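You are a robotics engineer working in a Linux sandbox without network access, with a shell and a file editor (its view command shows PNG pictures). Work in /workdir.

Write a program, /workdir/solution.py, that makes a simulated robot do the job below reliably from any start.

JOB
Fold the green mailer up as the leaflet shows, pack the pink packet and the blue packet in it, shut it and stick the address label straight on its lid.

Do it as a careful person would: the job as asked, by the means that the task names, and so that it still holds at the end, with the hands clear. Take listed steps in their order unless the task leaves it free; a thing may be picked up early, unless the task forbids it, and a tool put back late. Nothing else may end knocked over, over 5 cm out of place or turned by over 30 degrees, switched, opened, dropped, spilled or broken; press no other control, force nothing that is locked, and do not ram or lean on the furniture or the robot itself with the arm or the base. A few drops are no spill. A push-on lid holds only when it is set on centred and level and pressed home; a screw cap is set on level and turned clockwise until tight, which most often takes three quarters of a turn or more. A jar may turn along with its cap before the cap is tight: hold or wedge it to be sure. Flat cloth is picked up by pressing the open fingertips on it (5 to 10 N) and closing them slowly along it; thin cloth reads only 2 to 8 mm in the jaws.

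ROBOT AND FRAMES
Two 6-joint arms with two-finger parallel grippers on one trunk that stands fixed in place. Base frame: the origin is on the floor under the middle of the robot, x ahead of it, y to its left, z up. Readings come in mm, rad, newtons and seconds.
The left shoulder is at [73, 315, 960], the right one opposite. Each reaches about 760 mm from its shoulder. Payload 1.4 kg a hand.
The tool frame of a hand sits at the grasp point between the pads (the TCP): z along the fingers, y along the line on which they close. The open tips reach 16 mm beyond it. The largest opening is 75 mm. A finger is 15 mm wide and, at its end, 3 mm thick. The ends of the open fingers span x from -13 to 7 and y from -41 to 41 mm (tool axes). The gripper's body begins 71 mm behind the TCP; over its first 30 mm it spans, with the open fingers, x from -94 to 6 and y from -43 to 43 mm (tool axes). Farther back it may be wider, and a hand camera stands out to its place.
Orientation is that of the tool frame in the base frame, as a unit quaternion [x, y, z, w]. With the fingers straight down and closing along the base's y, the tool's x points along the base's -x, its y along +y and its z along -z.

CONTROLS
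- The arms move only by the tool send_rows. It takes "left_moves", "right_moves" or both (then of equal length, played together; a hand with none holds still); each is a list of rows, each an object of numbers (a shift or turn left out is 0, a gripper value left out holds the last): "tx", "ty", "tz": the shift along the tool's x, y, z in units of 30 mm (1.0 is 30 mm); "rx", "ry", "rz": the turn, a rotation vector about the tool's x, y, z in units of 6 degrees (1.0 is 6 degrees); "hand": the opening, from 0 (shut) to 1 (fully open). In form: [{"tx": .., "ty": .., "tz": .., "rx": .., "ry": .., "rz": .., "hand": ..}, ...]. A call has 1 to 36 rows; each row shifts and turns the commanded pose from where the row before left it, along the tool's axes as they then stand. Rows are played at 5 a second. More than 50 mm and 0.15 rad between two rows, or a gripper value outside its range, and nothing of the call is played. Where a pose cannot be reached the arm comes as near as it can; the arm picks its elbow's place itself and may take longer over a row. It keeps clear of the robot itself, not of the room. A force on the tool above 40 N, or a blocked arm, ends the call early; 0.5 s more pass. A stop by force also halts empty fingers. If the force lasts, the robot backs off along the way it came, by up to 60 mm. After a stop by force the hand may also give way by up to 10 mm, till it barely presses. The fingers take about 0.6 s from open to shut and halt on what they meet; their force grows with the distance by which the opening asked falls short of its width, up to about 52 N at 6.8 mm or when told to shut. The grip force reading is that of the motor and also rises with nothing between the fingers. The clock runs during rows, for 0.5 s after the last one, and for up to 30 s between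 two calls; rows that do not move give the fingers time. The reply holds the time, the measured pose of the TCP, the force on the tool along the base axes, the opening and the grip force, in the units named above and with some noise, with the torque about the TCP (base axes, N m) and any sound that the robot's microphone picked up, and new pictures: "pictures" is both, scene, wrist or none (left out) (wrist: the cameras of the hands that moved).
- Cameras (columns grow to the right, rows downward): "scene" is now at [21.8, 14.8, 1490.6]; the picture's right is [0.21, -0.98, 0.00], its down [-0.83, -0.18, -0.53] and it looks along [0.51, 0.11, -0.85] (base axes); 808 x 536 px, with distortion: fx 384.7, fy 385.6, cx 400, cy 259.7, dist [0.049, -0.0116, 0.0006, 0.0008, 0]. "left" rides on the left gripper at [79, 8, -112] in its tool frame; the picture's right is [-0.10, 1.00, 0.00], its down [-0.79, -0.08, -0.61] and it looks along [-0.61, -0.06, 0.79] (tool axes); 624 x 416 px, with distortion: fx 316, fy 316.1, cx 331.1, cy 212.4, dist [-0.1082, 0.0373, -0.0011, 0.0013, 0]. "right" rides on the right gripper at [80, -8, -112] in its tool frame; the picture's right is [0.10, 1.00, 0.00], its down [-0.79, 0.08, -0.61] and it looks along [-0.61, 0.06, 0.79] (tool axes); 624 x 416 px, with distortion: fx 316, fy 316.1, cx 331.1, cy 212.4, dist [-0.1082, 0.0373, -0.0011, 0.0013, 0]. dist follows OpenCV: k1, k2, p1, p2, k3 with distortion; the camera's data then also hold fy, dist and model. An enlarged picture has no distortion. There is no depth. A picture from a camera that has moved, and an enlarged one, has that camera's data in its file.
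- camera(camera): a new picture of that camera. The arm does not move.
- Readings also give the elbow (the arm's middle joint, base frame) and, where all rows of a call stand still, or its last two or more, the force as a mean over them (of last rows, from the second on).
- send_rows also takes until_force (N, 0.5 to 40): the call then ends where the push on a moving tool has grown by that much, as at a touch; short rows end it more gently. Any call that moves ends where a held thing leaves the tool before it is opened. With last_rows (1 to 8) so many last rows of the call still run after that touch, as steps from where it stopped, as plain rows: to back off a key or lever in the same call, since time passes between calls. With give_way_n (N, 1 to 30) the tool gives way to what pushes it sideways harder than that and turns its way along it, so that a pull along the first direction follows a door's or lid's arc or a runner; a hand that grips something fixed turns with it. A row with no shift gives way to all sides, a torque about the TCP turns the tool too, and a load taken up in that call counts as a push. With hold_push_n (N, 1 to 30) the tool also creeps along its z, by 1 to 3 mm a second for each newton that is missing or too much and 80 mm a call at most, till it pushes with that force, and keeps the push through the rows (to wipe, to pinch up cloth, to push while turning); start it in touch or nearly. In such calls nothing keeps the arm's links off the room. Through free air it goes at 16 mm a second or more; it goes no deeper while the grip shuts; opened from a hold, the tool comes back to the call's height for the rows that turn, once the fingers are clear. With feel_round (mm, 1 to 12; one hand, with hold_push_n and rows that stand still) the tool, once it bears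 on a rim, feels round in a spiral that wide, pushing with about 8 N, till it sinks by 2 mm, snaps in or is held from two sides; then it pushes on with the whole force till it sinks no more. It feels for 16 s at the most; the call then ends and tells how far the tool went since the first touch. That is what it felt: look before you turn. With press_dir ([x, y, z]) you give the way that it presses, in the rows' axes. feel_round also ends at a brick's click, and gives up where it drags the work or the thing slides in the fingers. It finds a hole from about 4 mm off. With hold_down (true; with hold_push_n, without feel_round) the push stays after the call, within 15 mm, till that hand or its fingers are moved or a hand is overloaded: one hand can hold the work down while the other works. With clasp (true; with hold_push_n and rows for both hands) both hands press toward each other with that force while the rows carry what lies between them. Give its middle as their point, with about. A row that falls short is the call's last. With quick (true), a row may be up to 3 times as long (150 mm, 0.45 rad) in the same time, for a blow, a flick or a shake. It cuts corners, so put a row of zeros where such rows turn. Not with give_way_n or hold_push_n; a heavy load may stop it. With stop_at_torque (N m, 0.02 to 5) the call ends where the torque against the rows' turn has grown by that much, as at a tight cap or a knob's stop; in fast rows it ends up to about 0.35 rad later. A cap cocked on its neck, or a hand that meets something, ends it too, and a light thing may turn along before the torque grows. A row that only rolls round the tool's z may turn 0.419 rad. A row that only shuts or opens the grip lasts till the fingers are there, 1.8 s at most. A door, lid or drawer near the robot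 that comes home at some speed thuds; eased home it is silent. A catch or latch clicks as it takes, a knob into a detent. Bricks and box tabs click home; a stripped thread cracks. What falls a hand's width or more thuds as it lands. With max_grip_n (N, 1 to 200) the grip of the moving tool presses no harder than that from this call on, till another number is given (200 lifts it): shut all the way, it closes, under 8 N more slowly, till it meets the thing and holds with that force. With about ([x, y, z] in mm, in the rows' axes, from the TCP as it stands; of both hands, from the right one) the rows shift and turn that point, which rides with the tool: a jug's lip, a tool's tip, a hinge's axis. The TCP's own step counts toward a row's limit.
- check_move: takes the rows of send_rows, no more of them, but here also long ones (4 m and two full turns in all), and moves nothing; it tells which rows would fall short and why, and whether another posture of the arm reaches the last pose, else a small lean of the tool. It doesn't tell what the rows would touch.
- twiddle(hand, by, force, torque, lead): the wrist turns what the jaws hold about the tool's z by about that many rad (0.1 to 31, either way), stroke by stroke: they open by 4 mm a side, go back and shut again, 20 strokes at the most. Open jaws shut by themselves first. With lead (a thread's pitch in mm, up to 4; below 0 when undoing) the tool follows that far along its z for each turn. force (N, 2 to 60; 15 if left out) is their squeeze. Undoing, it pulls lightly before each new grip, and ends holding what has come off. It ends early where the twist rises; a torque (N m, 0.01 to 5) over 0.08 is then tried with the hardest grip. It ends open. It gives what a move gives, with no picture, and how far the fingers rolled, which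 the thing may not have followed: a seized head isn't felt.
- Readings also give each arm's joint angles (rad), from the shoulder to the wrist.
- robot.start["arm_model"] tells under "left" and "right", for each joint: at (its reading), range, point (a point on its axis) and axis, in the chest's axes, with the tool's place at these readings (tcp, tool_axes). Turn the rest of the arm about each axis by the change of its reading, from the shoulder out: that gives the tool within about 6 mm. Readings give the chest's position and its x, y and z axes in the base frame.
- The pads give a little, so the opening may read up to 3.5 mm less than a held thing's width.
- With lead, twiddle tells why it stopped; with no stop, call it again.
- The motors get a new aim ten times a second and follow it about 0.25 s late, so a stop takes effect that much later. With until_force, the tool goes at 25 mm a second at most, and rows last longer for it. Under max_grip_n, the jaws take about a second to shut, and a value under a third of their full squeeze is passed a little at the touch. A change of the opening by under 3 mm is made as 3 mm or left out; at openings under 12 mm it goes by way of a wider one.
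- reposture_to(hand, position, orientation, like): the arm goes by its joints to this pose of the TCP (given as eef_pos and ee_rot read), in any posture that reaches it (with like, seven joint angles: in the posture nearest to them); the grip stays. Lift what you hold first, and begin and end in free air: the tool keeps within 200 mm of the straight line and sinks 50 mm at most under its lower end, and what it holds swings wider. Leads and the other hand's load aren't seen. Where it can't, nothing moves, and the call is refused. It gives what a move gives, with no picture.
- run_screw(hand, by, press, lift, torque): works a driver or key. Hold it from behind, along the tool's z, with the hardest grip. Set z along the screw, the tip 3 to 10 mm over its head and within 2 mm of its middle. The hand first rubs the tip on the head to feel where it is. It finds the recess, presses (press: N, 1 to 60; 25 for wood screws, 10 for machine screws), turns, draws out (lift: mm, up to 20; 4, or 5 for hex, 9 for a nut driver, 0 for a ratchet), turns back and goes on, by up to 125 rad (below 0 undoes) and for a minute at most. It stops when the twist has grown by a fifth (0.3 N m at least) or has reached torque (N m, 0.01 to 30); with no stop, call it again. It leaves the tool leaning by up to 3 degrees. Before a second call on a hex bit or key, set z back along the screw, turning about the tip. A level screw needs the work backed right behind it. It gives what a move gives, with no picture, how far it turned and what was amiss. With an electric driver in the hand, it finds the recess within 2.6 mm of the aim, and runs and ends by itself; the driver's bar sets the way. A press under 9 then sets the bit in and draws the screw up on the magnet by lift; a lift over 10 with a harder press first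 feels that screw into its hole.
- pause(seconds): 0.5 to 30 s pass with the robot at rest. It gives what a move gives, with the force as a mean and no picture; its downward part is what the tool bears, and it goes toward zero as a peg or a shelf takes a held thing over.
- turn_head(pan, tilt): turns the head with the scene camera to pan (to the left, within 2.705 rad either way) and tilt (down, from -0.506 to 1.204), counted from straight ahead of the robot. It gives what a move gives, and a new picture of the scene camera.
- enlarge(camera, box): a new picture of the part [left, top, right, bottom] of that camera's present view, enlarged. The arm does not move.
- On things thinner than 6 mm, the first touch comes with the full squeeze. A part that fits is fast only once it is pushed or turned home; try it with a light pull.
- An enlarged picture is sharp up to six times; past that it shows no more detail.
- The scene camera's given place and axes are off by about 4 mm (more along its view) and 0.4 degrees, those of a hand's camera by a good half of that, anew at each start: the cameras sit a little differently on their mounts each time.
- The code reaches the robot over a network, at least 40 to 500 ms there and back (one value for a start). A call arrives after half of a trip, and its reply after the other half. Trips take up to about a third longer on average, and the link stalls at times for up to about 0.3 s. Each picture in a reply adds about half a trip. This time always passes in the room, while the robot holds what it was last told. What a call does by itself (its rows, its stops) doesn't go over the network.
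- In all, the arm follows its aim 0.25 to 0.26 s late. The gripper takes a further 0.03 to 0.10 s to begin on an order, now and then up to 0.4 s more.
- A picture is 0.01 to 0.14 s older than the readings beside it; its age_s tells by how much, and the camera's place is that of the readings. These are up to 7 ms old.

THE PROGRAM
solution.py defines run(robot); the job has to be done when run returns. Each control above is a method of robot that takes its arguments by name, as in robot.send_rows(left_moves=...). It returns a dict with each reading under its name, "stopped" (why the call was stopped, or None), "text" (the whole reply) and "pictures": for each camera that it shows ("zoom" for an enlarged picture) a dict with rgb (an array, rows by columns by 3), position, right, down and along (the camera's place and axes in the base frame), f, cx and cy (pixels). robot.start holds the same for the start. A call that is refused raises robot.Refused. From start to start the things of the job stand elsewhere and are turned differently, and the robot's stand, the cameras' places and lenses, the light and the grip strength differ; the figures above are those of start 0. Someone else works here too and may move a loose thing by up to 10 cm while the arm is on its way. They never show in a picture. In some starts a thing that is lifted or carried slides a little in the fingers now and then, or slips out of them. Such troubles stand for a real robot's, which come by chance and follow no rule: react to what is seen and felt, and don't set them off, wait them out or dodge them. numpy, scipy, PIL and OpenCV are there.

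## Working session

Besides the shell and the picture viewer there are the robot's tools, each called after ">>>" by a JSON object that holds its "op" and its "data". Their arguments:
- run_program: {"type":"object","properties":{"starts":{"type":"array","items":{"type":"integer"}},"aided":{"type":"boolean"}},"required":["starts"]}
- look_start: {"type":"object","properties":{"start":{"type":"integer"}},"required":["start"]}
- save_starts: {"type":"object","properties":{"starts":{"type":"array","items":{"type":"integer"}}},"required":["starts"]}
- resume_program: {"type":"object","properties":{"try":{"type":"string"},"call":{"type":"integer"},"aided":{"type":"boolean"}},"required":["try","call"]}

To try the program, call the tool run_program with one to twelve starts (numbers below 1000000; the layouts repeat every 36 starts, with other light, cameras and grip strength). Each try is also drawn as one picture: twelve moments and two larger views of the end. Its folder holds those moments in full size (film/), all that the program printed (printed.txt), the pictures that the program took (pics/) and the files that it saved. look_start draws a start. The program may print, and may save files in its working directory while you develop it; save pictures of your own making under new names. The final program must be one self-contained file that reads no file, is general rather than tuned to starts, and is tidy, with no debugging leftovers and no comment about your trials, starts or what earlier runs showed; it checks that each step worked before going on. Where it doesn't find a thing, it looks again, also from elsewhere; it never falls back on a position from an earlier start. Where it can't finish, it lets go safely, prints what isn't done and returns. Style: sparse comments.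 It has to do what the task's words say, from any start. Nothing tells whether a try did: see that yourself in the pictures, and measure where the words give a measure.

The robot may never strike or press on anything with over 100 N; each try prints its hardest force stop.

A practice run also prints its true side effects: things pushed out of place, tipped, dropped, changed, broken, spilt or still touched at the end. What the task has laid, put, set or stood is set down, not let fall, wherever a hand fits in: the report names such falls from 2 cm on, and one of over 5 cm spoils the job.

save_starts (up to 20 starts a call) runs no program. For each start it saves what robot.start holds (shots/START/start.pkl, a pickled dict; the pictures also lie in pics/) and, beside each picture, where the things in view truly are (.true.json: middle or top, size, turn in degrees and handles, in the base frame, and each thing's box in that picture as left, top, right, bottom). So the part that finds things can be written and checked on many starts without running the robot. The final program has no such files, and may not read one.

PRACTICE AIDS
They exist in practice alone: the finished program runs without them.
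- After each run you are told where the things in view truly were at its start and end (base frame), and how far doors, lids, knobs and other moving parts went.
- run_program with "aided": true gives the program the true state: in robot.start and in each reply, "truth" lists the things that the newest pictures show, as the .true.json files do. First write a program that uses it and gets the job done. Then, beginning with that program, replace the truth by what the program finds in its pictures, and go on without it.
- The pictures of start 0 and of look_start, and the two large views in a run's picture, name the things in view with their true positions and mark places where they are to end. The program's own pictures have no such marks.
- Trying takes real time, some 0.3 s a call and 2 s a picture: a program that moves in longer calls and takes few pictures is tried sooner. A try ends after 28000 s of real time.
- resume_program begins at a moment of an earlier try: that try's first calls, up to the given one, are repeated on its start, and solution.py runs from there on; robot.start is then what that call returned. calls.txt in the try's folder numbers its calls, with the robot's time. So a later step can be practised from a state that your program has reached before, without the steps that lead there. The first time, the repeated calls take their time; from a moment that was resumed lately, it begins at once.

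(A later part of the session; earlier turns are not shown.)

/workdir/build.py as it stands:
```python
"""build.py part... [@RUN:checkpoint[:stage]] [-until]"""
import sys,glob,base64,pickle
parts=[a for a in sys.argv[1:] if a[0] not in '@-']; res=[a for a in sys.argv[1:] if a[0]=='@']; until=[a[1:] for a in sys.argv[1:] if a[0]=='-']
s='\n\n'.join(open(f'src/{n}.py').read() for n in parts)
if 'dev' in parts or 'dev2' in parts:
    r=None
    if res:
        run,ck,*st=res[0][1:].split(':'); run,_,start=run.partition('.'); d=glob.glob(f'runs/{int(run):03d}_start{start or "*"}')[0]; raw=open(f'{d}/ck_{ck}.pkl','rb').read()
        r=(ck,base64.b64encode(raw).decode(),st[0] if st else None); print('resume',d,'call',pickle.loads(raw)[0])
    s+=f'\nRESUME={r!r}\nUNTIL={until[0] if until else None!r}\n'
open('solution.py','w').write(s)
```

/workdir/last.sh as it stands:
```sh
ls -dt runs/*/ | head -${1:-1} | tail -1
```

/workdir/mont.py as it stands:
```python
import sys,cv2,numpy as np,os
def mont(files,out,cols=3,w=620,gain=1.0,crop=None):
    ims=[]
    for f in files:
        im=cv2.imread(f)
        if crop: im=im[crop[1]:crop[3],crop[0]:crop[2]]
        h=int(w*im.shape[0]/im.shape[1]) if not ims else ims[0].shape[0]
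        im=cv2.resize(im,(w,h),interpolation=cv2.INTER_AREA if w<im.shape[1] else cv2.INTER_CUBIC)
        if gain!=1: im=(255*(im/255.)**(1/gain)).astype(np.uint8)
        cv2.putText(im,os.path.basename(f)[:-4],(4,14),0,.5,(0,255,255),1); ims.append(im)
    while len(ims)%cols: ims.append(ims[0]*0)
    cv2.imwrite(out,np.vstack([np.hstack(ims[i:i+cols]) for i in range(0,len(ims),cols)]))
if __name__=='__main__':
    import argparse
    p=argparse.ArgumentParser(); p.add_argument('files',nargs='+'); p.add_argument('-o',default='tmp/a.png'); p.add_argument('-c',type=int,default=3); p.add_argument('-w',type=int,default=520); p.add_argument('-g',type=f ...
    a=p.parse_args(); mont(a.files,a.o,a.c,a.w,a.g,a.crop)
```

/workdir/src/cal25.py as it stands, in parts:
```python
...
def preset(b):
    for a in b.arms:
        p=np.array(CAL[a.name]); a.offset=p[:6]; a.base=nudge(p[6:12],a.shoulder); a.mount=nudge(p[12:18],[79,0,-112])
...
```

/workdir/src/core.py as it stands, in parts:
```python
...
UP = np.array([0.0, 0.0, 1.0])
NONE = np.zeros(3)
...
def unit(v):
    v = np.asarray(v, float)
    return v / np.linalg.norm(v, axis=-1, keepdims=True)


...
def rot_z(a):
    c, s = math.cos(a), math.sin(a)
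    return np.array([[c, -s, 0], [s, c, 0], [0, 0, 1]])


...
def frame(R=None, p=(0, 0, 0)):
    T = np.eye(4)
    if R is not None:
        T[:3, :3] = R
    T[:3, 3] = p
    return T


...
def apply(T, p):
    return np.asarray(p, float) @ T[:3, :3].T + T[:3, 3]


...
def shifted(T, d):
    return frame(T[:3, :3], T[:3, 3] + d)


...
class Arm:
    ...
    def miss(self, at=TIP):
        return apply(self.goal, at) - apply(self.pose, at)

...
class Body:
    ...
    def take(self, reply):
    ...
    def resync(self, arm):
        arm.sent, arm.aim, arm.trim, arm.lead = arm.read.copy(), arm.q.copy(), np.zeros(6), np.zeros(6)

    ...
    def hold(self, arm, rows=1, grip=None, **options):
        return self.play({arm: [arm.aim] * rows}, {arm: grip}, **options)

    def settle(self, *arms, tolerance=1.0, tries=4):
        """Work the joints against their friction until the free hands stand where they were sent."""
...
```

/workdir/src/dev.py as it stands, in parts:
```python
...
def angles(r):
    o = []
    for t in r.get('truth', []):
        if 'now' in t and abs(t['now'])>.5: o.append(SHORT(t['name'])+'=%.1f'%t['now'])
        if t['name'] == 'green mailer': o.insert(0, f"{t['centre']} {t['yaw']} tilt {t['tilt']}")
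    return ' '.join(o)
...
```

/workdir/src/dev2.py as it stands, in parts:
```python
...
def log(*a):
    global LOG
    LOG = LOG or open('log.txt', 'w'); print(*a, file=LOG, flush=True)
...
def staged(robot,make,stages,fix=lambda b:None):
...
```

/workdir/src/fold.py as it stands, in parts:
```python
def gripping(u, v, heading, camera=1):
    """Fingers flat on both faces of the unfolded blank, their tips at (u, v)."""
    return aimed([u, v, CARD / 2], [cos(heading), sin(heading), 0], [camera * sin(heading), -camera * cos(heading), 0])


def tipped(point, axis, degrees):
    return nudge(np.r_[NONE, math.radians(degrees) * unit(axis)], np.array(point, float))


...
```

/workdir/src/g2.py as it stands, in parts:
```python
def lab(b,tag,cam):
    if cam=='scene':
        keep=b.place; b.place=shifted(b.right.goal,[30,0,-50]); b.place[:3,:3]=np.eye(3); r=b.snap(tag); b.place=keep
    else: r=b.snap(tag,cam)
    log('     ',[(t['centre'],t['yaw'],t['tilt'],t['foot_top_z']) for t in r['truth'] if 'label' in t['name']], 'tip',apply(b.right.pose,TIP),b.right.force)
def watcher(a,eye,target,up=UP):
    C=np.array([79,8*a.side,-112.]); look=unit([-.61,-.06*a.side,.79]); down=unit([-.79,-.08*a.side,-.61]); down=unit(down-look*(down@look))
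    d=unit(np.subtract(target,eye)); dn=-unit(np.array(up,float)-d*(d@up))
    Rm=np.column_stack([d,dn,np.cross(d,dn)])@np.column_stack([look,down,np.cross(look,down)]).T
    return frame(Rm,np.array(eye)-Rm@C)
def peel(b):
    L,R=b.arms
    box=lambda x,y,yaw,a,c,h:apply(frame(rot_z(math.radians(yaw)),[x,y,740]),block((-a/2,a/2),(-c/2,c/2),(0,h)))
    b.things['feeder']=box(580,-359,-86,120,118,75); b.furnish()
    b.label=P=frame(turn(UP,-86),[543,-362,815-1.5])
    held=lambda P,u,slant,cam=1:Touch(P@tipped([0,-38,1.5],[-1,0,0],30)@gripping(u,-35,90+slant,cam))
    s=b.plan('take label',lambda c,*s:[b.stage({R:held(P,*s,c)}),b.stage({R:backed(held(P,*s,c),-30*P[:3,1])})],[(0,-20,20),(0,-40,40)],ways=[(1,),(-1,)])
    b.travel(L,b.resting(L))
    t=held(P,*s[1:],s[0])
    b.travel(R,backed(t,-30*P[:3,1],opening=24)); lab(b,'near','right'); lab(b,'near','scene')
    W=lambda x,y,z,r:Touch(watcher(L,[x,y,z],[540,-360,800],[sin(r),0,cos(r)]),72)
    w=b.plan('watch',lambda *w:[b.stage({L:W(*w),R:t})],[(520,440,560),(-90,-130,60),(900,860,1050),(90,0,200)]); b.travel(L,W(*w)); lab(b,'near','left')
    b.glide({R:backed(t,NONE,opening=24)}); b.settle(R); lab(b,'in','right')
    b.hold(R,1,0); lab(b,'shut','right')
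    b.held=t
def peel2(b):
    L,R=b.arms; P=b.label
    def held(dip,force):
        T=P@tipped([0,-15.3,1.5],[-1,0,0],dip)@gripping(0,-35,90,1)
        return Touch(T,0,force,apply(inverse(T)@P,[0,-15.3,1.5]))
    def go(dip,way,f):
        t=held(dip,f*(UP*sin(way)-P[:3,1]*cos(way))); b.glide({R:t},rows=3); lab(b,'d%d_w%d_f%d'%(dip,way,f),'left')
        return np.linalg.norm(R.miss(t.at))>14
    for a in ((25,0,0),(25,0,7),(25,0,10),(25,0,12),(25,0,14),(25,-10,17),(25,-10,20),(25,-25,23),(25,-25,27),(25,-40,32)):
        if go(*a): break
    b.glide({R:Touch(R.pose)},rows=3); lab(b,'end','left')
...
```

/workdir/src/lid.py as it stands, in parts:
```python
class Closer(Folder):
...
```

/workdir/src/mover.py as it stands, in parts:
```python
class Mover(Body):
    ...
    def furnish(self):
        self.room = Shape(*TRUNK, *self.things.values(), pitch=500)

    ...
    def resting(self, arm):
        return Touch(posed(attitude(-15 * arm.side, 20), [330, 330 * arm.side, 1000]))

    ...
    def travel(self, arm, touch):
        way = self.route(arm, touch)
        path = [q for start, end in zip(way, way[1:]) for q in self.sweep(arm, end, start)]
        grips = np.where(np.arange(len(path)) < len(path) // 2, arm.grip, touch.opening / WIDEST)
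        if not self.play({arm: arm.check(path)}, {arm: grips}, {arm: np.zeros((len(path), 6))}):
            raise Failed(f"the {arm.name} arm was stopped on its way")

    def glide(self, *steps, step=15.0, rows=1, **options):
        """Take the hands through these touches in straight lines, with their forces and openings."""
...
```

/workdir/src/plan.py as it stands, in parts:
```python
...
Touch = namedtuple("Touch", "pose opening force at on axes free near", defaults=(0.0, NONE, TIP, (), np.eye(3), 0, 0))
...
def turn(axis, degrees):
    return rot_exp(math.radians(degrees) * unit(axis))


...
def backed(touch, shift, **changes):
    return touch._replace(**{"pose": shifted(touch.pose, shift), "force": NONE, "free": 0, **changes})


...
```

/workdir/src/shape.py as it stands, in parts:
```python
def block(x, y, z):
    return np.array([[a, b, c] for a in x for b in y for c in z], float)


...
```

```bash
cd /workdir && d=$(sh last.sh); sed 's/ [LRg][a-z]*[= ].*open/ open/; s/\.0\([],)]\)/\1/g' $d/log.txt | paste - - | cut -c1-220; python3 mont.py $(ls $d/s0*.png | tail -4) -c 4 -w 440
```

```text
* d25_w0_f0 t 862.2 open [72, 0.3]	      [([544, -362, 822], -86, 0, [814, 829]), ([580, -359, 777], -86, 0, [740, 815])] tip [ 508.3 -365.4  821.3] [-1.3  0.1  2.3]
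* d25_w0_f7 t 863.6 open [72, 0.3]	      [([544, -362, 821], -86, 0, [814, 829]), ([580, -359, 777], -86, 0, [740, 815])] tip [ 507.9 -366.1  821.3] [10.2 -0.5  0.5]
* d25_w0_f10 t 865.1 open [72, 0.3]	      [([544, -362, 821], -86, 0, [814, 829]), ([579, -359, 777], -86, 0, [740, 815])] tip [ 506.3 -367.   820. ] [ 9.6  0.4 -1.7]
* d25_w0_f12 t 866.6 open [72, 0.3]	      [([544, -362, 821], -86, 0, [814, 829]), ([579, -359, 777], -86, 0, [740, 815])] tip [ 506.1 -366.4  820. ] [11.1  1.3 -0.1]
* d25_w0_f14 t 868.0 open [72, 0.3]	      [([544, -362, 821], -86, 0, [814, 829]), ([579, -359, 777], -86, 0, [740, 815])] tip [ 505.9 -367.1  819.5] [11.  -0.3 -0.5]
* d25_w-10_f17 t 869.5 open [72, 0.3]	      [([543, -362, 821], -86, 0, [814, 829]), ([579, -359, 778], -86, 0, [740, 816])] tip [ 505.1 -367.2  818.1] [15.1  0.9  0.8]
* d25_w-10_f20 t 870.9 open [72, 0.3]	      [([542, -362, 821], -86, 2, [813, 828]), ([578, -359, 779], -86, 2, [740, 818])] tip [ 504.  -367.5  818.2] [16.  -0.2  2.9]
* d25_w-25_f23 t 872.4 open [72, 0.3]	      [([540, -362, 820], -86, 3, [812, 828]), ([577, -359, 780], -86, 3, [740, 821])] tip [ 501.9 -367.5  816.3] [16.6 -0.5 10.5]
!! 874.4 stops so far: 1 | stopped in row 3 (right hand): the arm was blocked; the commanded pose is now the measured one	FAILED a hand was stopped
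* failed t 874.4 open [72, 0.3]	== ck end call 541 t 874.4 real 44
```

```bash
cd /workdir && python3 - <<'E'
import re
s=open('src/g2.py').read()
s=s.replace("Touch(P@tipped([0,-38,1.5],[-1,0,0],30)@gripping(u,-35,90+slant,cam))","Touch(shifted(P,3*UP)@tipped([0,-15.3,1.5],[-1,0,0],30)@gripping(u,-30,90+slant,cam))").replace('opening=24','opening=50')
s=s.replace("; lab(b,'near','right'); lab(b,'near','scene')","").replace("; lab(b,'near','left')","")
s=s.replace("lab(b,'in','right')\n    b.hold(R,1,0); lab(b,'shut','right')\n","lab(b,'in','left')\n")
s=s[:s.index('def peel2')]+'''def peel2(b):
    L,R=b.arms; t=b.held; P=b.label
    for o in (30,20,12,0): b.glide({R:t._replace(opening=o)},rows=2); lab(b,'o%d'%o,'left')
    for up,on in((8,0),(20,0),(35,0),(50,0),(70,0)):
        b.glide({R:backed(t,up*UP+on*P[:3,1])},step=5); lab(b,'up%d'%up,'left')
    lab(b,'up','right')
STAGES={'peel':peel,'peel2':peel2}
'''
open('src/g2.py','w').write(s)
E
python3 build.py core blank shape plan mover fold lid dev2 cal25 g1 g2 @61:shut:peel && python3 dry.py label | grep -v tip
```

```text
resume runs/061_start25 call 512
plan take label [1. 0. 0.] {'right room': (8, 0)}
plan watch [523.2 -73.8 901.8  86.2] {'right room': (8, 0)}
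== peel2 15 s
== end 28 s
```

>>> {"op": "resume_program", "data": {"try": "runs/061_start25", "call": 512, "aided": true}}

```text
start 25: the program ran to its end; ended at 874 s after 26 calls; force stops 0; side effects: order label is still touched; picture: runs/066_start25/film.png
truly, at the start (base frame, mm): green mailer middle [390.0, -9.0, 742.0], turned -90.0 degrees; pink packet middle [367.0, 291.0, 749.0], turned -114.0 degrees; green mailer inside top [394.0, -9.0, 743.0], turned -90.0 degrees; blue packet middle [596.0, 221.0, 749.0], turned 99.0 degrees; address label middle [543.0, -362.0, 815.0], turned -86.0 degrees; green mailer right front ear middle [301.0, -120.0, 742.0], turned to -0.0 degrees (shut 90.0, open 0.0); green mailer right outer wall middle [390.0, -129.0, 742.0], turned to 0.0 degrees (shut 90.0, open 0.0); green mailer right wall top middle [390.0, -163.0, 742.0], turned to -0.0 degrees (shut 90.0, open 0.0); green mailer right inner wall middle [390.0, -198.0, 742.0], turned to -0.0 degrees (shut 90.0, open 0.0); green mailer front wall middle [300.0, -9.0, 742.0], turned to -0.0 degrees (shut 90.0, open 0.0); green mailer left front ear middle [301.0, 102.0, 742.0], turned to 0.0 degrees (shut 90.0, open 0.0); green mailer right back ear middle [479.0, -120.0, 742.0], turned to -0.0 degrees (shut 90.0, open 0.0); green mailer left wall top middle [390.0, 146.0, 742.0], turned to -0.0 degrees (shut 90.0, open 0.0); green mailer left outer wall middle [390.0, 111.0, 742.0], turned to 0.0 degrees (shut 90.0, open 0.0); green mailer left inner wall middle [390.0, 181.0, 742.0], turned to -0.0 degrees (shut 90.0, open 0.0); green mailer back wall middle [481.0, -8.0, 742.0], turned to -0.1 degrees (shut 90.0, open 0.0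)
truly, at the end (base frame, mm): pink packet middle [367.0, 291.0, 749.0], turned -114.0 degrees; blue packet middle [595.0, 222.0, 749.0], turned 98.0 degrees; address label middle [507.0, -359.0, 826.0], turned -84.0 degrees; label feeder middle [541.0, -355.0, 777.0], turned -84.0 degrees; green mailer right outer wall middle [417.0, -59.0, 773.0], turned to 89.6 degrees (shut 90.0, open 0.0); teal swab middle [544.0, -564.0, 755.0], turned 1.0 degrees; oil stained swab middle [544.0, -589.0, 755.0], turned 1.0 degrees; green mailer lid middle [384.0, 24.0, 802.0], turned to 91.5 degrees (shut 90.0, open 0.0); teal swab middle [544.0, -614.0, 755.0], turned 1.0 degrees; swab rest middle [544.0, -614.0, 747.0], turned -89.0 degrees; teal swab middle [545.0, -639.0, 755.0], turned 1.0 degrees; green mailer front wall middle [328.0, 1.0, 773.0], turned to 89.4 degrees (shut 90.0, open 0.0); teal swab middle [545.0, -664.0, 755.0], turned 1.0 degrees; teal swab middle [546.0, -689.0, 755.0], turned 1.0 degrees; green mailer left wall top middle [352.0, 102.0, 805.0], turned to 89.5 degrees (shut 90.0, open 0.0); green mailer left outer wall middle [351.0, 105.0, 773.0], turned to 89.6 degrees (shut 90.0, open 0.0)
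truly, parts that move: green mailer right front ear turns from 90 (shut) to 0 (open) degrees: -0 at the start, -0 to -0 on the way, -0 at the end; green mailer right outer wall turns from 90 (shut) to 0 (open) degrees: 0 at the start, 0 to 89.6 on the way, 89.6 at the end; green mailer right wall top turns from 90 (shut) to 0 (open) degrees: -0 at the start, -0 to -0 on the way, -0 at the end; green mailer right inner wall turns from 90 (shut) to 0 (open) degrees: -0 at the start, -0 to -0 on the way, -0 at the end; green mailer front wall turns from 90 (shut) to 0 (open) degrees: -0 at the start, -0 to 89.4 on the way, 89.4 at the end; green mailer left front ear turns from 90 (shut) to 0 (open) degrees: 0 at the start, 0 to 0 on the way, 0 at the end; green mailer right back ear turns from 90 (shut) to 0 (open) degrees: -0 at the start, -0 to -0 on the way, -0 at the end; green mailer left wall top turns from 90 (shut) to 0 (open) degrees: -0 at the start, -0 to 89.5 on the way, 89.5 at the end
```

```bash
cd /workdir && d=$(sh last.sh); grep -v '^plan\|^==' $d/log.txt | sed 's/ [LRg][a-z]*[= ].*open/ open/; s/\.0\([],)]\)/\1/g' | paste - - | cut -c1-220; python3 mont.py $(ls $d/s0*.png | tail -12) -c 4 -w 440
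```

```text
* in t 860.2 open [72, 50.1]	      [([543, -362, 815], -86, 0, [814, 816]), ([580, -359, 777], -86, 0, [740, 815])] tip [ 515.4 -363.5  824.8] [-1.2  0.2 -0.2]
* o30 t 861.6 open [72, 30]	      [([543, -362, 818], -86, 0, [814, 822]), ([580, -359, 777], -86, 0, [740, 815])] tip [ 516.  -363.4  825.2] [-1.2  0.2  0.7]
* o20 t 862.9 open [72, 19.9]	      [([543, -362, 819], -86, 0, [814, 823]), ([580, -359, 777], -86, 0, [740, 815])] tip [ 514.3 -363.4  822.7] [-2.   0.   0.8]
* o12 t 864.2 open [72, 12.3]	      [([543, -362, 819], -86, 0, [814, 824]), ([580, -359, 777], -86, 0, [740, 815])] tip [ 512.7 -363.3  820.3] [-2.8  0.1  1.4]
* o0 t 865.6 open [72, 0.3]	      [([545, -362, 823], -86, 0, [814, 832]), ([580, -359, 777], -86, 0, [740, 815])] tip [ 512.5 -363.2  821.9] [-5.8  1.1  3. ]
* up8 t 866.9 open [72, 0.3]	      [([545, -362, 823], -86, 0, [814, 832]), ([580, -359, 777], -86, 0, [740, 815])] tip [ 512.4 -363.3  824.4] [ 4.2 -1.6 -7.3]
* up20 t 868.3 open [72, 0.3]	      [([541, -362, 824], -85, 0, [814, 833]), ([576, -359, 777], -85, 0, [740, 815])] tip [ 510.  -362.1  826.2] [  9.6  -1.  -10.7]
* up35 t 870.0 open [72, 0.3]	      [([532, -361, 824], -85, 0, [814, 835]), ([567, -358, 777], -85, 0, [740, 815])] tip [ 501.1 -362.2  827.6] [  7.2   0.5 -10.4]
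* up50 t 871.6 open [72, 0.3]	      [([522, -360, 825], -85, 0, [814, 836]), ([556, -357, 777], -85, 0, [740, 815])] tip [ 491.6 -360.8  829.2] [  7.4  -0.8 -13.3]
* up70 t 873.5 open [72, 0.3]	      [([507, -359, 826], -84, 0, [814, 838]), ([541, -355, 778], -84, 0, [740, 815])] tip [ 477.9 -359.8  831.6] [  3.6  -0.4 -13.5]
* up t 873.5 open [72, 0.3]	      [([507, -359, 826], -84, 0, [814, 837]), ([541, -355, 778], -84, 0, [740, 815])] tip [ 477.9 -359.8  831.6] [  3.6  -0.4 -13.5]
```

```bash
cd /workdir && python3 - <<'E'
import cv2,glob,numpy as np
d=sorted(glob.glob('/workdir/runs/062*'))[0]
g=lambda im:(255*(im/255.)**.55).astype(np.uint8)
a=cv2.imread(f'{d}/s001_near.png'); h,w=a.shape[:2]; a=a[int(.26*h):int(.66*h),int(.33*w):int(.66*w)]
b=cv2.imread(f'{d}/s000_near.png')[0:250,210:420]; c=cv2.imread(f'{d}/s002_near.png')[70:290,230:400]
cv2.imwrite('/workdir/tmp/a.png',np.hstack([g(cv2.resize(i,(int(i.shape[1]*520/i.shape[0]),520),interpolation=cv2.INTER_CUBIC)) for i in(a,np.rot90(b,-1),np.rot90(c,1))]))
E
head -c 1500 runs/066_start25/printed.txt; ls runs/066_start25 | head -30
```

```text
calls.txt
ck_end.pkl
ck_peel2.pkl
film
film.png
log.txt
pics
printed.txt
s000_in.png
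s001_o30.png
s002_o20.png
s003_o12.png
s004_o0.png
s005_up8.png
s006_up20.png
s007_up35.png
s008_up50.png
s009_up70.png
s010_up.png
solution.py
```

View /workdir/tmp/a.png

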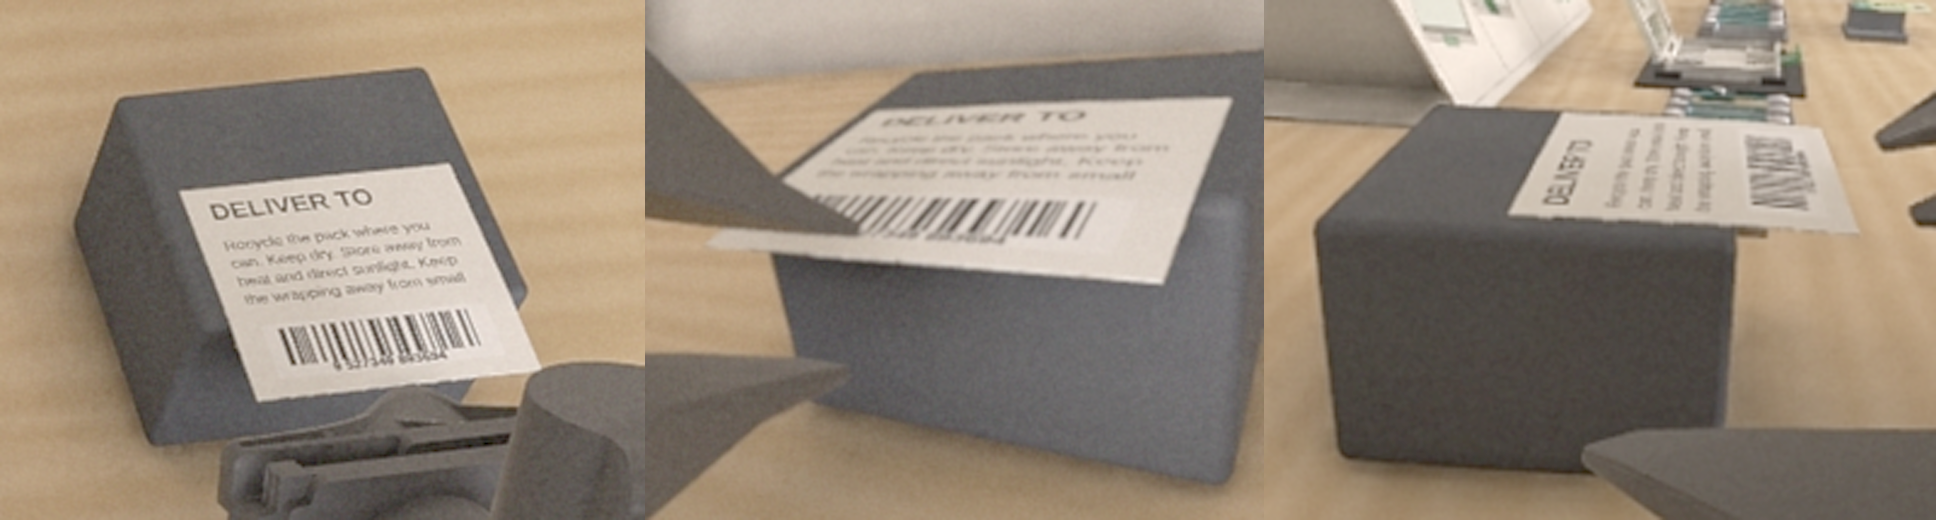

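```bash
cd /workdir && cat > src/g3.py <<'E'
def make(robot):
    b=Closer(robot); preset(b); b.B=frame(turn(UP,-90),[390,-9,740]); del b.things; return b
def peel(b):
    L,R=b.arms; log(os.getcwd())
    box=lambda x,y,yaw,a,c,h:apply(frame(rot_z(math.radians(yaw)),[x,y,740]),block((-a/2,a/2),(-c/2,c/2),(0,h)))
    b.things['feeder']=box(580,-359,-86,120,118,75); b.furnish(); b.angles['front']=0
    b.label=P=frame(turn(UP,-86),[543,-362,815-1.5])
    t=b.held=Touch(shifted(P,1*UP)@tipped([0,-15.3,1.5],[-1,0,0],8)@gripping(0,-33,90+30,-1))
    b.travel(L,b.resting(L))
    b.travel(R,backed(t,-22*P[:3,1],opening=16))
    b.travel(L,Touch(watcher(L,[523,-74,902],[540,-360,800],[1,0,0]),72))
    b.glide({R:backed(t,NONE,opening=16)}); b.settle(R); lab(b,'in','left')
def peel2(b):
    L,R=b.arms; t=b.held; P=b.label
    b.glide({R:t},rows=2); lab(b,'shut','left')
    for k in (5,10,20,30,45):
        b.glide({R:t._replace(force=k/3*unit(-P[:3,1]+.15*UP))},rows=2); lab(b,'out%d'%k,'left')
        if np.linalg.norm(R.miss())>8: break
    for k in (0,8,20,40):
        b.glide({R:backed(t,k*UP)},rows=3); lab(b,'up%d'%k,'left')
STAGES={'peel':peel,'peel2':peel2}
def run(robot): staged(robot,make,STAGES,fix)
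E
python3 build.py core blank shape plan mover fold lid dev2 cal25 g1 g2 g3 && python3 dry.py label | grep -v tip
```

```text
/workdir/tmp
== peel2 17 s
== end 30 s
```

>>> {"op": "run_program", "data": {"starts": [25], "aided": true}}

```text
start 25: the program ran to its end; ended at 33 s after 27 calls; force stops 0; side effects: order label is still touched; picture: runs/067_start25/film.png
truly, at the start (base frame, mm): green mailer middle [390.0, -9.0, 742.0], turned -90.0 degrees; pink packet middle [367.0, 291.0, 749.0], turned -114.0 degrees; green mailer inside top [394.0, -9.0, 743.0], turned -90.0 degrees; blue packet middle [596.0, 221.0, 749.0], turned 99.0 degrees; address label middle [543.0, -362.0, 815.0], turned -86.0 degrees; green mailer right front ear middle [301.0, -120.0, 742.0], turned to -0.0 degrees (shut 90.0, open 0.0); green mailer right outer wall middle [390.0, -129.0, 742.0], turned to 0.0 degrees (shut 90.0, open 0.0); green mailer right wall top middle [390.0, -163.0, 742.0], turned to -0.0 degrees (shut 90.0, open 0.0); green mailer right inner wall middle [390.0, -198.0, 742.0], turned to -0.0 degrees (shut 90.0, open 0.0); green mailer front wall middle [300.0, -9.0, 742.0], turned to -0.0 degrees (shut 90.0, open 0.0); green mailer left front ear middle [301.0, 102.0, 742.0], turned to 0.0 degrees (shut 90.0, open 0.0); green mailer right back ear middle [479.0, -120.0, 742.0], turned to -0.0 degrees (shut 90.0, open 0.0); green mailer left wall top middle [390.0, 146.0, 742.0], turned to -0.0 degrees (shut 90.0, open 0.0); green mailer left outer wall middle [390.0, 111.0, 742.0], turned to 0.0 degrees (shut 90.0, open 0.0); green mailer left inner wall middle [390.0, 181.0, 742.0], turned to -0.0 degrees (shut 90.0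, open 0.0); green mailer back wall middle [481.0, -8.0, 742.0], turned to -0.1 degrees (shut 90.0, open 0.0)
truly, at the end (base frame, mm): green mailer middle [390.0, -9.0, 742.0], turned -90.0 degrees; pink packet middle [367.0, 291.0, 749.0], turned -114.0 degrees; green mailer inside top [394.0, -9.0, 743.0], turned -90.0 degrees; blue packet middle [596.0, 221.0, 749.0], turned 99.0 degrees; address label middle [541.0, -361.0, 819.0], turned -87.0 degrees; label feeder middle [578.0, -358.0, 777.0], turned -87.0 degrees; green mailer right lid wing middle [570.0, -109.0, 742.0], turned to -0.0 degrees (shut 90.0, open 0.0); green mailer right back ear middle [479.0, -120.0, 742.0], turned to -0.0 degrees (shut 90.0, open 0.0); green mailer right inner wall middle [390.0, -198.0, 742.0], turned to -0.0 degrees (shut 90.0, open 0.0); green mailer right wall top middle [390.0, -163.0, 742.0], turned to -0.0 degrees (shut 90.0, open 0.0); green mailer right outer wall middle [390.0, -129.0, 742.0], turned to 0.0 degrees (shut 90.0, open 0.0); green mailer lid middle [569.0, -8.0, 742.0], turned to 0.0 degrees (shut 90.0, open 0.0); oil stained swab middle [544.0, -589.0, 755.0], turned 1.0 degrees; green mailer tuck flap middle [655.0, -8.0, 741.0], turned to 0.0 degrees (shut 90.0, open 0.0); teal swab middle [544.0, -614.0, 755.0], turned 1.0 degrees; swab rest middle [544.0, -614.0, 747.0], turned -89.0 degrees
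truly, parts that move: green mailer right front ear turns from 90 (shut) to 0 (open) degrees: -0 at the start, -0 to -0 on the way, -0 at the end; green mailer right outer wall turns from 90 (shut) to 0 (open) degrees: 0 at the start, 0 to 0 on the way, 0 at the end; green mailer right wall top turns from 90 (shut) to 0 (open) degrees: -0 at the start, -0 to -0 on the way, -0 at the end; green mailer right inner wall turns from 90 (shut) to 0 (open) degrees: -0 at the start, -0 to -0 on the way, -0 at the end; green mailer front wall turns from 90 (shut) to 0 (open) degrees: -0 at the start, -0 to -0 on the way, -0 at the end; green mailer left front ear turns from 90 (shut) to 0 (open) degrees: 0 at the start, 0 to 0 on the way, 0 at the end; green mailer right back ear turns from 90 (shut) to 0 (open) degrees: -0 at the start, -0 to -0 on the way, -0 at the end; green mailer left wall top turns from 90 (shut) to 0 (open) degrees: -0 at the start, -0 to -0 on the way, -0 at the end
```

```bash
cd /workdir && d=$(sh last.sh); head -1 $d/log.txt; grep -v '^plan\|^==\|^/' $d/log.txt | sed 's/ [LRg][a-z]*[= ].*open/ open/; s/\.0\([],)]\)/\1/g' | paste - - | cut -c1-220; python3 mont.py $(ls $d/s0*.png | tail -12) -c 4 -w 440
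```

```text
/workdir/runs/067_start25
* in t 18.9 open [72, 16.2]	      [([543, -362, 815], -86, 0, [814, 816]), ([580, -359, 777], -86, 0, [740, 815])] tip [ 509.9 -365.1  818.6] [ 0.  -0.2 -2.7]
* shut t 20.3 open [72, 0.3]	      [([543, -362, 817], -86, 0, [814, 820]), ([580, -359, 777], -86, 0, [740, 815])] tip [ 509.3 -364.7  816.7] [-1.2 -0.3 -0.8]
* out5 t 21.6 open [72, 0.3]	      [([543, -362, 817], -86, 0, [814, 820]), ([580, -359, 777], -86, 0, [740, 815])] tip [ 509.  -364.4  816.1] [ 1.8 -2.1  0.8]
* out10 t 22.9 open [72, 0.3]	      [([543, -362, 817], -86, 0, [814, 821]), ([580, -359, 777], -86, 0, [740, 815])] tip [ 509.  -365.4  815.5] [ 1.6 -1.  -0.1]
* out20 t 24.1 open [72, 0.3]	      [([543, -362, 817], -86, 0, [814, 820]), ([580, -359, 777], -86, 0, [740, 815])] tip [ 509.  -366.3  814.7] [ 2.3  0.3 -0.9]
* out30 t 25.4 open [72, 0.3]	      [([543, -362, 817], -86, 0, [814, 820]), ([580, -359, 777], -86, 0, [740, 815])] tip [ 508.6 -367.5  813.7] [ 8.1 -2.6 -0.6]
* out45 t 26.6 open [72, 0.3]	      [([542, -362, 817], -86, 0, [814, 820]), ([579, -359, 777], -86, 0, [740, 815])] tip [ 506.9 -367.3  810.7] [14.2 -2.4 -0.7]
* up0 t 28.1 open [72, 0.3]	      [([542, -362, 817], -86, 0, [814, 820]), ([579, -359, 777], -86, 0, [740, 815])] tip [ 508.5 -364.1  815.7] [-3.7  0.   0.5]
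* up8 t 29.6 open [72, 0.3]	      [([542, -362, 817], -86, 0, [814, 821]), ([579, -359, 777], -86, 0, [740, 815])] tip [ 508.3 -364.2  816.9] [ 1.5 -2.1 -2.5]
* up20 t 31.0 open [72, 0.3]	      [([542, -362, 818], -86, 0, [814, 822]), ([579, -359, 777], -86, 0, [740, 815])] tip [ 508.3 -363.8  819. ] [ 2.9 -1.3 -5.7]
* up40 t 32.5 open [72, 0.3]	      [([541, -361, 819], -87, 0, [814, 824]), ([578, -358, 777], -87, 0, [740, 815])] tip [ 508.1 -364.3  821.3] [  5.4  -2.  -12.3]
```

```bash
cd /workdir && python3 - <<'E'
s=open('src/g3.py').read()
s=s.replace("L,R=b.arms; log(os.getcwd())","L,R=b.arms").replace("def make(","V=int(os.environ.get('V') or int(os.getcwd().split('start')[1])//36)\ndef make(").replace("gripping(0,-33,","gripping(40*(V==2),-33,")
s=s[:s.index('def peel2')]+'''def peel2(b):
    L,R=b.arms; t=b.held; P=b.label; out=-P[:3,1]
    if V==0:
        for k in (6,10,15,22,30,45,60): b.glide({R:backed(t,k*UP,opening=16)},rows=2); lab(b,'up%d'%k,'left')
    if V==1:
        b.glide({R:backed(t,7*UP,opening=16)},{R:backed(t,8*UP)},rows=2); lab(b,'shut','left')
        b.glide({R:backed(t,60*UP+30*out)},step=34); lab(b,'up','left')
        for k in range(3): b.hold(R,36); lab(b,'dwell','left')
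    if V==2:
        b.glide({R:backed(t,2*UP)},rows=2); lab(b,'shut','left')
        for k in (10,20,40,60): b.glide({R:backed(t,k*UP)},rows=3); lab(b,'up%d'%k,'left')
    if V==3:
        b.glide({R:backed(t,2*UP)},rows=2); lab(b,'shut','left')
        d=R.read[:3,:3].T@(110*UP+20*out)/30
        b.take(b.robot.send_rows(right_moves=[dict(tx=d[0],ty=d[1],tz=d[2]),{},dict(tx=-d[0]*.7,ty=-d[1]*.7,tz=-d[2]*.7)],quick=True)); b.resync(R); lab(b,'jerk','left')
STAGES={'peel':peel,'peel2':peel2}
def run(robot): staged(robot,make,STAGES,fix)
'''
open('src/g3.py','w').write(s)
E
python3 build.py core blank shape plan mover fold lid dev2 cal25 g1 g2 g3 && for v in 0 1 2 3; do V=$v python3 dry.py label | grep -v tip; done
```

```text
== peel2 17 s
== end 26 s
== peel2 17 s
== end 44 s
== peel2 17 s
== end 24 s
== peel2 17 s
== end 19 s
```

>>> {"op": "run_program", "data": {"starts": [25,61,97,133], "aided": true}}

```text
start 25: the program ran to its end; ended at 27 s after 20 calls; force stops 0; side effects: none; picture: runs/068_start25/film.png
truly, at the start (base frame, mm): green mailer middle [390.0, -9.0, 742.0], turned -90.0 degrees; pink packet middle [367.0, 291.0, 749.0], turned -114.0 degrees; green mailer inside top [394.0, -9.0, 743.0], turned -90.0 degrees; blue packet middle [596.0, 221.0, 749.0], turned 99.0 degrees; address label middle [543.0, -362.0, 815.0], turned -86.0 degrees; green mailer right front ear middle [301.0, -120.0, 742.0], turned to -0.0 degrees (shut 90.0, open 0.0); green mailer right outer wall middle [390.0, -129.0, 742.0], turned to 0.0 degrees (shut 90.0, open 0.0); green mailer right wall top middle [390.0, -163.0, 742.0], turned to -0.0 degrees (shut 90.0, open 0.0); green mailer right inner wall middle [390.0, -198.0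, 742.0], turned to -0.0 degrees (shut 90.0, open 0.0); green mailer front wall middle [300.0, -9.0, 742.0], turned to -0.0 degrees (shut 90.0, open 0.0); green mailer left front ear middle [301.0, 102.0, 742.0], turned to 0.0 degrees (shut 90.0, open 0.0); green mailer right back ear middle [479.0, -120.0, 742.0], turned to -0.0 degrees (shut 90.0, open 0.0); green mailer left wall top middle [390.0, 146.0, 742.0], turned to -0.0 degrees (shut 90.0, open 0.0); green mailer left outer wall middle [390.0, 111.0, 742.0], turned to 0.0 degrees (shut 90.0, open 0.0); green mailer left inner wall middle [390.0, 181.0, 742.0], turned to -0.0 degrees (shut 90.0, open 0.0); green mailer back wall middle [481.0, -8.0, 742.0], turned to -0.1 degrees (shut 90.0, open 0.0)
truly, at the end (base frame, mm): green mailer middle [390.0, -9.0, 742.0], turned -90.0 degrees; pink packet middle [367.0, 291.0, 749.0], turned -114.0 degrees; green mailer inside top [394.0, -9.0, 743.0], turned -90.0 degrees; blue packet middle [596.0, 221.0, 749.0], turned 99.0 degrees; address label middle [543.0, -362.0, 815.0], turned -86.0 degrees; label feeder middle [580.0, -359.0, 777.0], turned -86.0 degrees; green mailer right lid wing middle [570.0, -109.0, 742.0], turned to -0.0 degrees (shut 90.0, open 0.0); green mailer right back ear middle [479.0, -120.0, 742.0], turned to -0.0 degrees (shut 90.0, open 0.0); green mailer right inner wall middle [390.0, -198.0, 742.0], turned to -0.0 degrees (shut 90.0, open 0.0); green mailer right wall top middle [390.0, -163.0, 742.0], turned to -0.0 degrees (shut 90.0, open 0.0); green mailer right outer wall middle [390.0, -129.0, 742.0], turned to 0.0 degrees (shut 90.0, open 0.0); teal swab middle [543.0, -539.0, 755.0], turned 1.0 degrees; green mailer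 lid middle [569.0, -8.0, 742.0], turned to 0.0 degrees (shut 90.0, open 0.0); teal swab middle [544.0, -564.0, 755.0], turned 1.0 degrees; green mailer tuck flap middle [655.0, -8.0, 741.0], turned to 0.0 degrees (shut 90.0, open 0.0); green mailer right front ear middle [301.0, -120.0, 742.0], turned to -0.0 degrees (shut 90.0, open 0.0)
truly, parts that move: green mailer right front ear turns from 90 (shut) to 0 (open) degrees: -0 at the start, -0 to -0 on the way, -0 at the end; green mailer right outer wall turns from 90 (shut) to 0 (open) degrees: 0 at the start, 0 to 0 on the way, 0 at the end; green mailer right wall top turns from 90 (shut) to 0 (open) degrees: -0 at the start, -0 to -0 on the way, -0 at the end; green mailer right inner wall turns from 90 (shut) to 0 (open) degrees: -0 at the start, -0 to -0 on the way, -0 at the end; green mailer front wall turns from 90 (shut) to 0 (open) degrees: -0 at the start, -0 to -0 on the way, -0 at the end; green mailer left front ear turns from 90 (shut) to 0 (open) degrees: 0 at the start, 0 to 0 on the way, 0 at the end; green mailer right back ear turns from 90 (shut) to 0 (open) degrees: -0 at the start, -0 to -0 on the way, -0 at the end; green mailer left wall top turns from 90 (shut) to 0 (open) degrees: -0 at the start, -0 to -0 on the way, -0 at the end

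start 61: the program ran to its end; ended at 53 s after 19 calls; force stops 0; side effects: order label is still touched; picture: runs/068_start61/film.png
truly, at the start (base frame, mm): green mailer middle [390.0, -8.0, 742.0], turned -90.0 degrees; pink packet middle [366.0, 291.0, 749.0], turned -114.0 degrees; green mailer inside top [394.0, -8.0, 743.0], turned -90.0 degrees; blue packet middle [596.0, 221.0, 749.0], turned 99.0 degrees; address label middle [543.0, -362.0, 815.0], turned -86.0 degrees; green mailer left front ear middle [301.0, 103.0, 742.0], turned to 0.0 degrees (shut 90.0, open 0.0); green mailer right front ear middle [301.0, -120.0, 742.0], turned to -0.0 degrees (shut 90.0, open 0.0); green mailer front wall middle [300.0, -9.0, 742.0], turned to -0.0 degrees (shut 90.0, open 0.0); green mailer left wall top middle [390.0, 146.0, 742.0], turned to -0.0 degrees (shut 90.0, open 0.0); green mailer left outer wall middle [390.0, 112.0, 742.0], turned to 0.0 degrees (shut 90.0, open 0.0); green mailer left inner wall middle [390.0, 181.0, 742.0], turned to -0.0 degrees (shut 90.0, open 0.0); green mailer right outer wall middle [390.0, -129.0, 742.0], turned to 0.0 degrees (shut 90.0, open 0.0); green mailer right wall top middle [390.0, -163.0, 742.0], turned to -0.0 degrees (shut 90.0, open 0.0); green mailer right inner wall middle [390.0, -198.0, 742.0], turned to -0.0 degrees (shut 90.0, open 0.0); green mailer left back ear middle [479.0, 103.0, 742.0], turned to -0.0 degrees (shut 90.0, open 0.0); green mailer right back ear middle [479.0, -120.0, 742.0], turned to -0.0 degrees (shut 90.0, open 0.0)
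truly, at the end (base frame, mm): green mailer middle [390.0, -8.0, 742.0], turned -90.0 degrees; pink packet middle [366.0, 291.0, 749.0], turned -114.0 degrees; green mailer inside top [394.0, -8.0, 743.0], turned -90.0 degrees; blue packet middle [596.0, 221.0, 749.0], turned 99.0 degrees; address label middle [510.0, -363.0, 822.0], turned -89.0 degrees; label feeder middle [546.0, -361.0, 779.0], turned -89.0 degrees; green mailer right lid wing middle [570.0, -109.0, 742.0], turned to -0.0 degrees (shut 90.0, open 0.0); green mailer right back ear middle [479.0, -120.0, 742.0], turned to -0.0 degrees (shut 90.0, open 0.0); green mailer right inner wall middle [390.0, -198.0, 742.0], turned to -0.0 degrees (shut 90.0, open 0.0); green mailer right wall top middle [390.0, -163.0, 742.0], turned to -0.0 degrees (shut 90.0, open 0.0); green mailer right outer wall middle [390.0, -129.0, 742.0], turned to 0.0 degrees (shut 90.0, open 0.0); teal swab middle [544.0, -564.0, 755.0], turned 1.0 degrees; green mailer lid middle [569.0, -8.0, 742.0], turned to 0.0 degrees (shut 90.0, open 0.0); oil stained swab middle [544.0, -589.0, 755.0], turned 1.0 degrees; green mailer tuck flap middle [655.0, -8.0, 741.0], turned to 0.0 degrees (shut 90.0, open 0.0); teal swab middle [545.0, -614.0, 755.0], turned 1.0 degrees
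truly, parts that move: green mailer left front ear turns from 90 (shut) to 0 (open) degrees: 0 at the start, 0 to 0 on the way, 0 at the end; green mailer right front ear turns from 90 (shut) to 0 (open) degrees: -0 at the start, -0 to -0 on the way, -0 at the end; green mailer front wall turns from 90 (shut) to 0 (open) degrees: -0 at the start, -0 to -0 on the way, -0 at the end; green mailer left wall top turns from 90 (shut) to 0 (open) degrees: -0 at the start, -0 to -0 on the way, -0 at the end; green mailer left outer wall turns from 90 (shut) to 0 (open) degrees: 0 at the start, 0 to 0 on the way, 0 at the end; green mailer left inner wall turns from 90 (shut) to 0 (open) degrees: -0 at the start, -0 to -0 on the way, -0 at the end; green mailer right outer wall turns from 90 (shut) to 0 (open) degrees: 0 at the start, 0 to 0 on the way, 0 at the end; green mailer right wall top turns from 90 (shut) to 0 (open) degrees: -0 at the start, -0 to -0 on the way, -0 at the end

start 97: the program ran to its end; ended at 26 s after 18 calls; force stops 0; side effects: order label is still touched; picture: runs/068_start97/film.png
truly, at the start (base frame, mm): green mailer middle [390.0, -9.0, 742.0], turned -90.0 degrees; pink packet middle [367.0, 291.0, 749.0], turned -114.0 degrees; green mailer inside top [394.0, -9.0, 743.0], turned -90.0 degrees; blue packet middle [596.0, 221.0, 749.0], turned 99.0 degrees; address label middle [543.0, -362.0, 815.0], turned -86.0 degrees; green mailer right front ear middle [301.0, -120.0, 742.0], turned to -0.0 degrees (shut 90.0, open 0.0); green mailer right outer wall middle [390.0, -129.0, 742.0], turned to 0.0 degrees (shut 90.0, open 0.0); green mailer right wall top middle [390.0, -163.0, 742.0], turned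 to -0.0 degrees (shut 90.0, open 0.0); green mailer left front ear middle [301.0, 102.0, 742.0], turned to 0.0 degrees (shut 90.0, open 0.0); green mailer right inner wall middle [390.0, -198.0, 742.0], turned to -0.0 degrees (shut 90.0, open 0.0); green mailer front wall middle [300.0, -9.0, 742.0], turned to -0.0 degrees (shut 90.0, open 0.0); green mailer left wall top middle [390.0, 146.0, 742.0], turned to -0.0 degrees (shut 90.0, open 0.0); green mailer left inner wall middle [390.0, 181.0, 742.0], turned to -0.0 degrees (shut 90.0, open 0.0); green mailer left outer wall middle [390.0, 111.0, 742.0], turned to 0.0 degrees (shut 90.0, open 0.0); green mailer right back ear middle [479.0, -120.0, 742.0], turned to -0.0 degrees (shut 90.0, open 0.0); green mailer back wall middle [481.0, -8.0, 742.0], turned to -0.1 degrees (shut 90.0, open 0.0)
truly, at the end (base frame, mm): green mailer middle [390.0, -9.0, 742.0], turned -90.0 degrees; pink packet middle [367.0, 291.0, 749.0], turned -114.0 degrees; green mailer inside top [394.0, -9.0, 743.0], turned -90.0 degrees; blue packet middle [596.0, 221.0, 749.0], turned 99.0 degrees; address label middle [538.0, -360.0, 862.0], turned -81.0 degrees; label feeder middle [580.0, -359.0, 777.0], turned -86.0 degrees; green mailer right lid wing middle [570.0, -109.0, 742.0], turned to -0.0 degrees (shut 90.0, open 0.0); green mailer right back ear middle [479.0, -120.0, 742.0], turned to -0.0 degrees (shut 90.0, open 0.0); teal swab middle [543.0, -539.0, 755.0], turned 1.0 degrees; green mailer right inner wall middle [390.0, -198.0, 742.0], turned to -0.0 degrees (shut 90.0, open 0.0); green mailer right wall top middle [390.0, -163.0, 742.0], turned to -0.0 degrees (shut 90.0, open 0.0); green mailer right outer wall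 middle [390.0, -129.0, 742.0], turned to 0.0 degrees (shut 90.0, open 0.0); teal swab middle [544.0, -564.0, 755.0], turned 1.0 degrees; green mailer lid middle [569.0, -8.0, 742.0], turned to 0.0 degrees (shut 90.0, open 0.0); swab rest middle [544.0, -614.0, 747.0], turned -89.0 degrees; green mailer tuck flap middle [655.0, -8.0, 741.0], turned to 0.0 degrees (shut 90.0, open 0.0)
truly, parts that move: green mailer right front ear turns from 90 (shut) to 0 (open) degrees: -0 at the start, -0 to -0 on the way, -0 at the end; green mailer right outer wall turns from 90 (shut) to 0 (open) degrees: 0 at the start, 0 to 0 on the way, 0 at the end; green mailer right wall top turns from 90 (shut) to 0 (open) degrees: -0 at the start, -0 to -0 on the way, -0 at the end; green mailer left front ear turns from 90 (shut) to 0 (open) degrees: 0 at the start, 0 to 0 on the way, 0 at the end; green mailer right inner wall turns from 90 (shut) to 0 (open) degrees: -0 at the start, -0 to -0 on the way, -0 at the end; green mailer front wall turns from 90 (shut) to 0 (open) degrees: -0 at the start, -0 to -0 on the way, -0 at the end; green mailer left wall top turns from 90 (shut) to 0 (open) degrees: -0 at the start, -0 to -0 on the way, -0 at the end; green mailer left inner wall turns from 90 (shut) to 0 (open) degrees: -0 at the start, -0 to -0 on the way, -0 at the end

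start 133: the program ran to its end; ended at 27 s after 13 calls; force stops 0; side effects: order label is still touched; picture: runs/068_start133/film.png
truly, at the start (base frame, mm): green mailer middle [390.0, -9.0, 742.0], turned -90.0 degrees; pink packet middle [367.0, 291.0, 749.0], turned -114.0 degrees; green mailer inside top [394.0, -9.0, 743.0], turned -90.0 degrees; blue packet middle [596.0, 221.0, 749.0], turned 99.0 degrees; address label middle [543.0, -362.0, 815.0], turned -86.0 degrees; green mailer right front ear middle [301.0, -120.0, 742.0], turned to -0.0 degrees (shut 90.0, open 0.0); green mailer right wall top middle [390.0, -163.0, 742.0], turned to -0.0 degrees (shut 90.0, open 0.0); green mailer right outer wall middle [390.0, -129.0, 742.0], turned to 0.0 degrees (shut 90.0, open 0.0); green mailer right inner wall middle [390.0, -198.0, 742.0], turned to -0.0 degrees (shut 90.0, open 0.0); green mailer front wall middle [300.0, -9.0, 742.0], turned to -0.0 degrees (shut 90.0, open 0.0); green mailer left front ear middle [301.0, 102.0, 742.0], turned to 0.0 degrees (shut 90.0, open 0.0); green mailer right back ear middle [479.0, -120.0, 742.0], turned to -0.0 degrees (shut 90.0, open 0.0); green mailer left inner wall middle [390.0, 181.0, 742.0], turned to -0.0 degrees (shut 90.0, open 0.0); green mailer left wall top middle [390.0, 146.0, 742.0], turned to -0.0 degrees (shut 90.0, open 0.0); green mailer left outer wall middle [390.0, 111.0, 742.0], turned to 0.0 degrees (shut 90.0, open 0.0); green mailer back wall middle [481.0, -8.0, 742.0], turned to -0.1 degrees (shut 90.0, open 0.0)
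truly, at the end (base frame, mm): green mailer middle [390.0, -9.0, 742.0], turned -90.0 degrees; pink packet middle [367.0, 291.0, 749.0], turned -114.0 degrees; green mailer inside top [394.0, -9.0, 743.0], turned -90.0 degrees; blue packet middle [596.0, 221.0, 749.0], turned 99.0 degrees; address label middle [538.0, -368.0, 848.0], turned -86.0 degrees; label feeder middle [507.0, -360.0, 777.0], turned -88.0 degrees; green mailer right lid wing middle [570.0, -109.0, 742.0], turned to -0.0 degrees (shut 90.0, open 0.0); green mailer right back ear middle [479.0, -120.0, 742.0], turned to -0.0 degrees (shut 90.0, open 0.0); green mailer right inner wall middle [390.0, -198.0, 742.0], turned to -0.0 degrees (shut 90.0, open 0.0); green mailer right wall top middle [390.0, -163.0, 742.0], turned to -0.0 degrees (shut 90.0, open 0.0); teal swab middle [543.0, -539.0, 755.0], turned 1.0 degrees; green mailer right outer wall middle [390.0, -129.0, 742.0], turned to 0.0 degrees (shut 90.0, open 0.0); teal swab middle [544.0, -564.0, 755.0], turned 1.0 degrees; green mailer lid middle [569.0, -8.0, 742.0], turned to 0.0 degrees (shut 90.0, open 0.0); green mailer tuck flap middle [655.0, -8.0, 741.0], turned to 0.0 degrees (shut 90.0, open 0.0); teal swab middle [544.0, -614.0, 755.0], turned 1.0 degrees
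truly, parts that move: green mailer right front ear turns from 90 (shut) to 0 (open) degrees: -0 at the start, -0 to -0 on the way, -0 at the end; green mailer right wall top turns from 90 (shut) to 0 (open) degrees: -0 at the start, -0 to -0 on the way, -0 at the end; green mailer right outer wall turns from 90 (shut) to 0 (open) degrees: 0 at the start, 0 to 0 on the way, 0 at the end; green mailer right inner wall turns from 90 (shut) to 0 (open) degrees: -0 at the start, -0 to -0 on the way, -0 at the end; green mailer front wall turns from 90 (shut) to 0 (open) degrees: -0 at the start, -0 to -0 on the way, -0 at the end; green mailer left front ear turns from 90 (shut) to 0 (open) degrees: 0 at the start, 0 to 0 on the way, 0 at the end; green mailer right back ear turns from 90 (shut) to 0 (open) degrees: -0 at the start, -0 to -0 on the way, -0 at the end; green mailer left inner wall turns from 90 (shut) to 0 (open) degrees: -0 at the start, -0 to -0 on the way, -0 at the end
```

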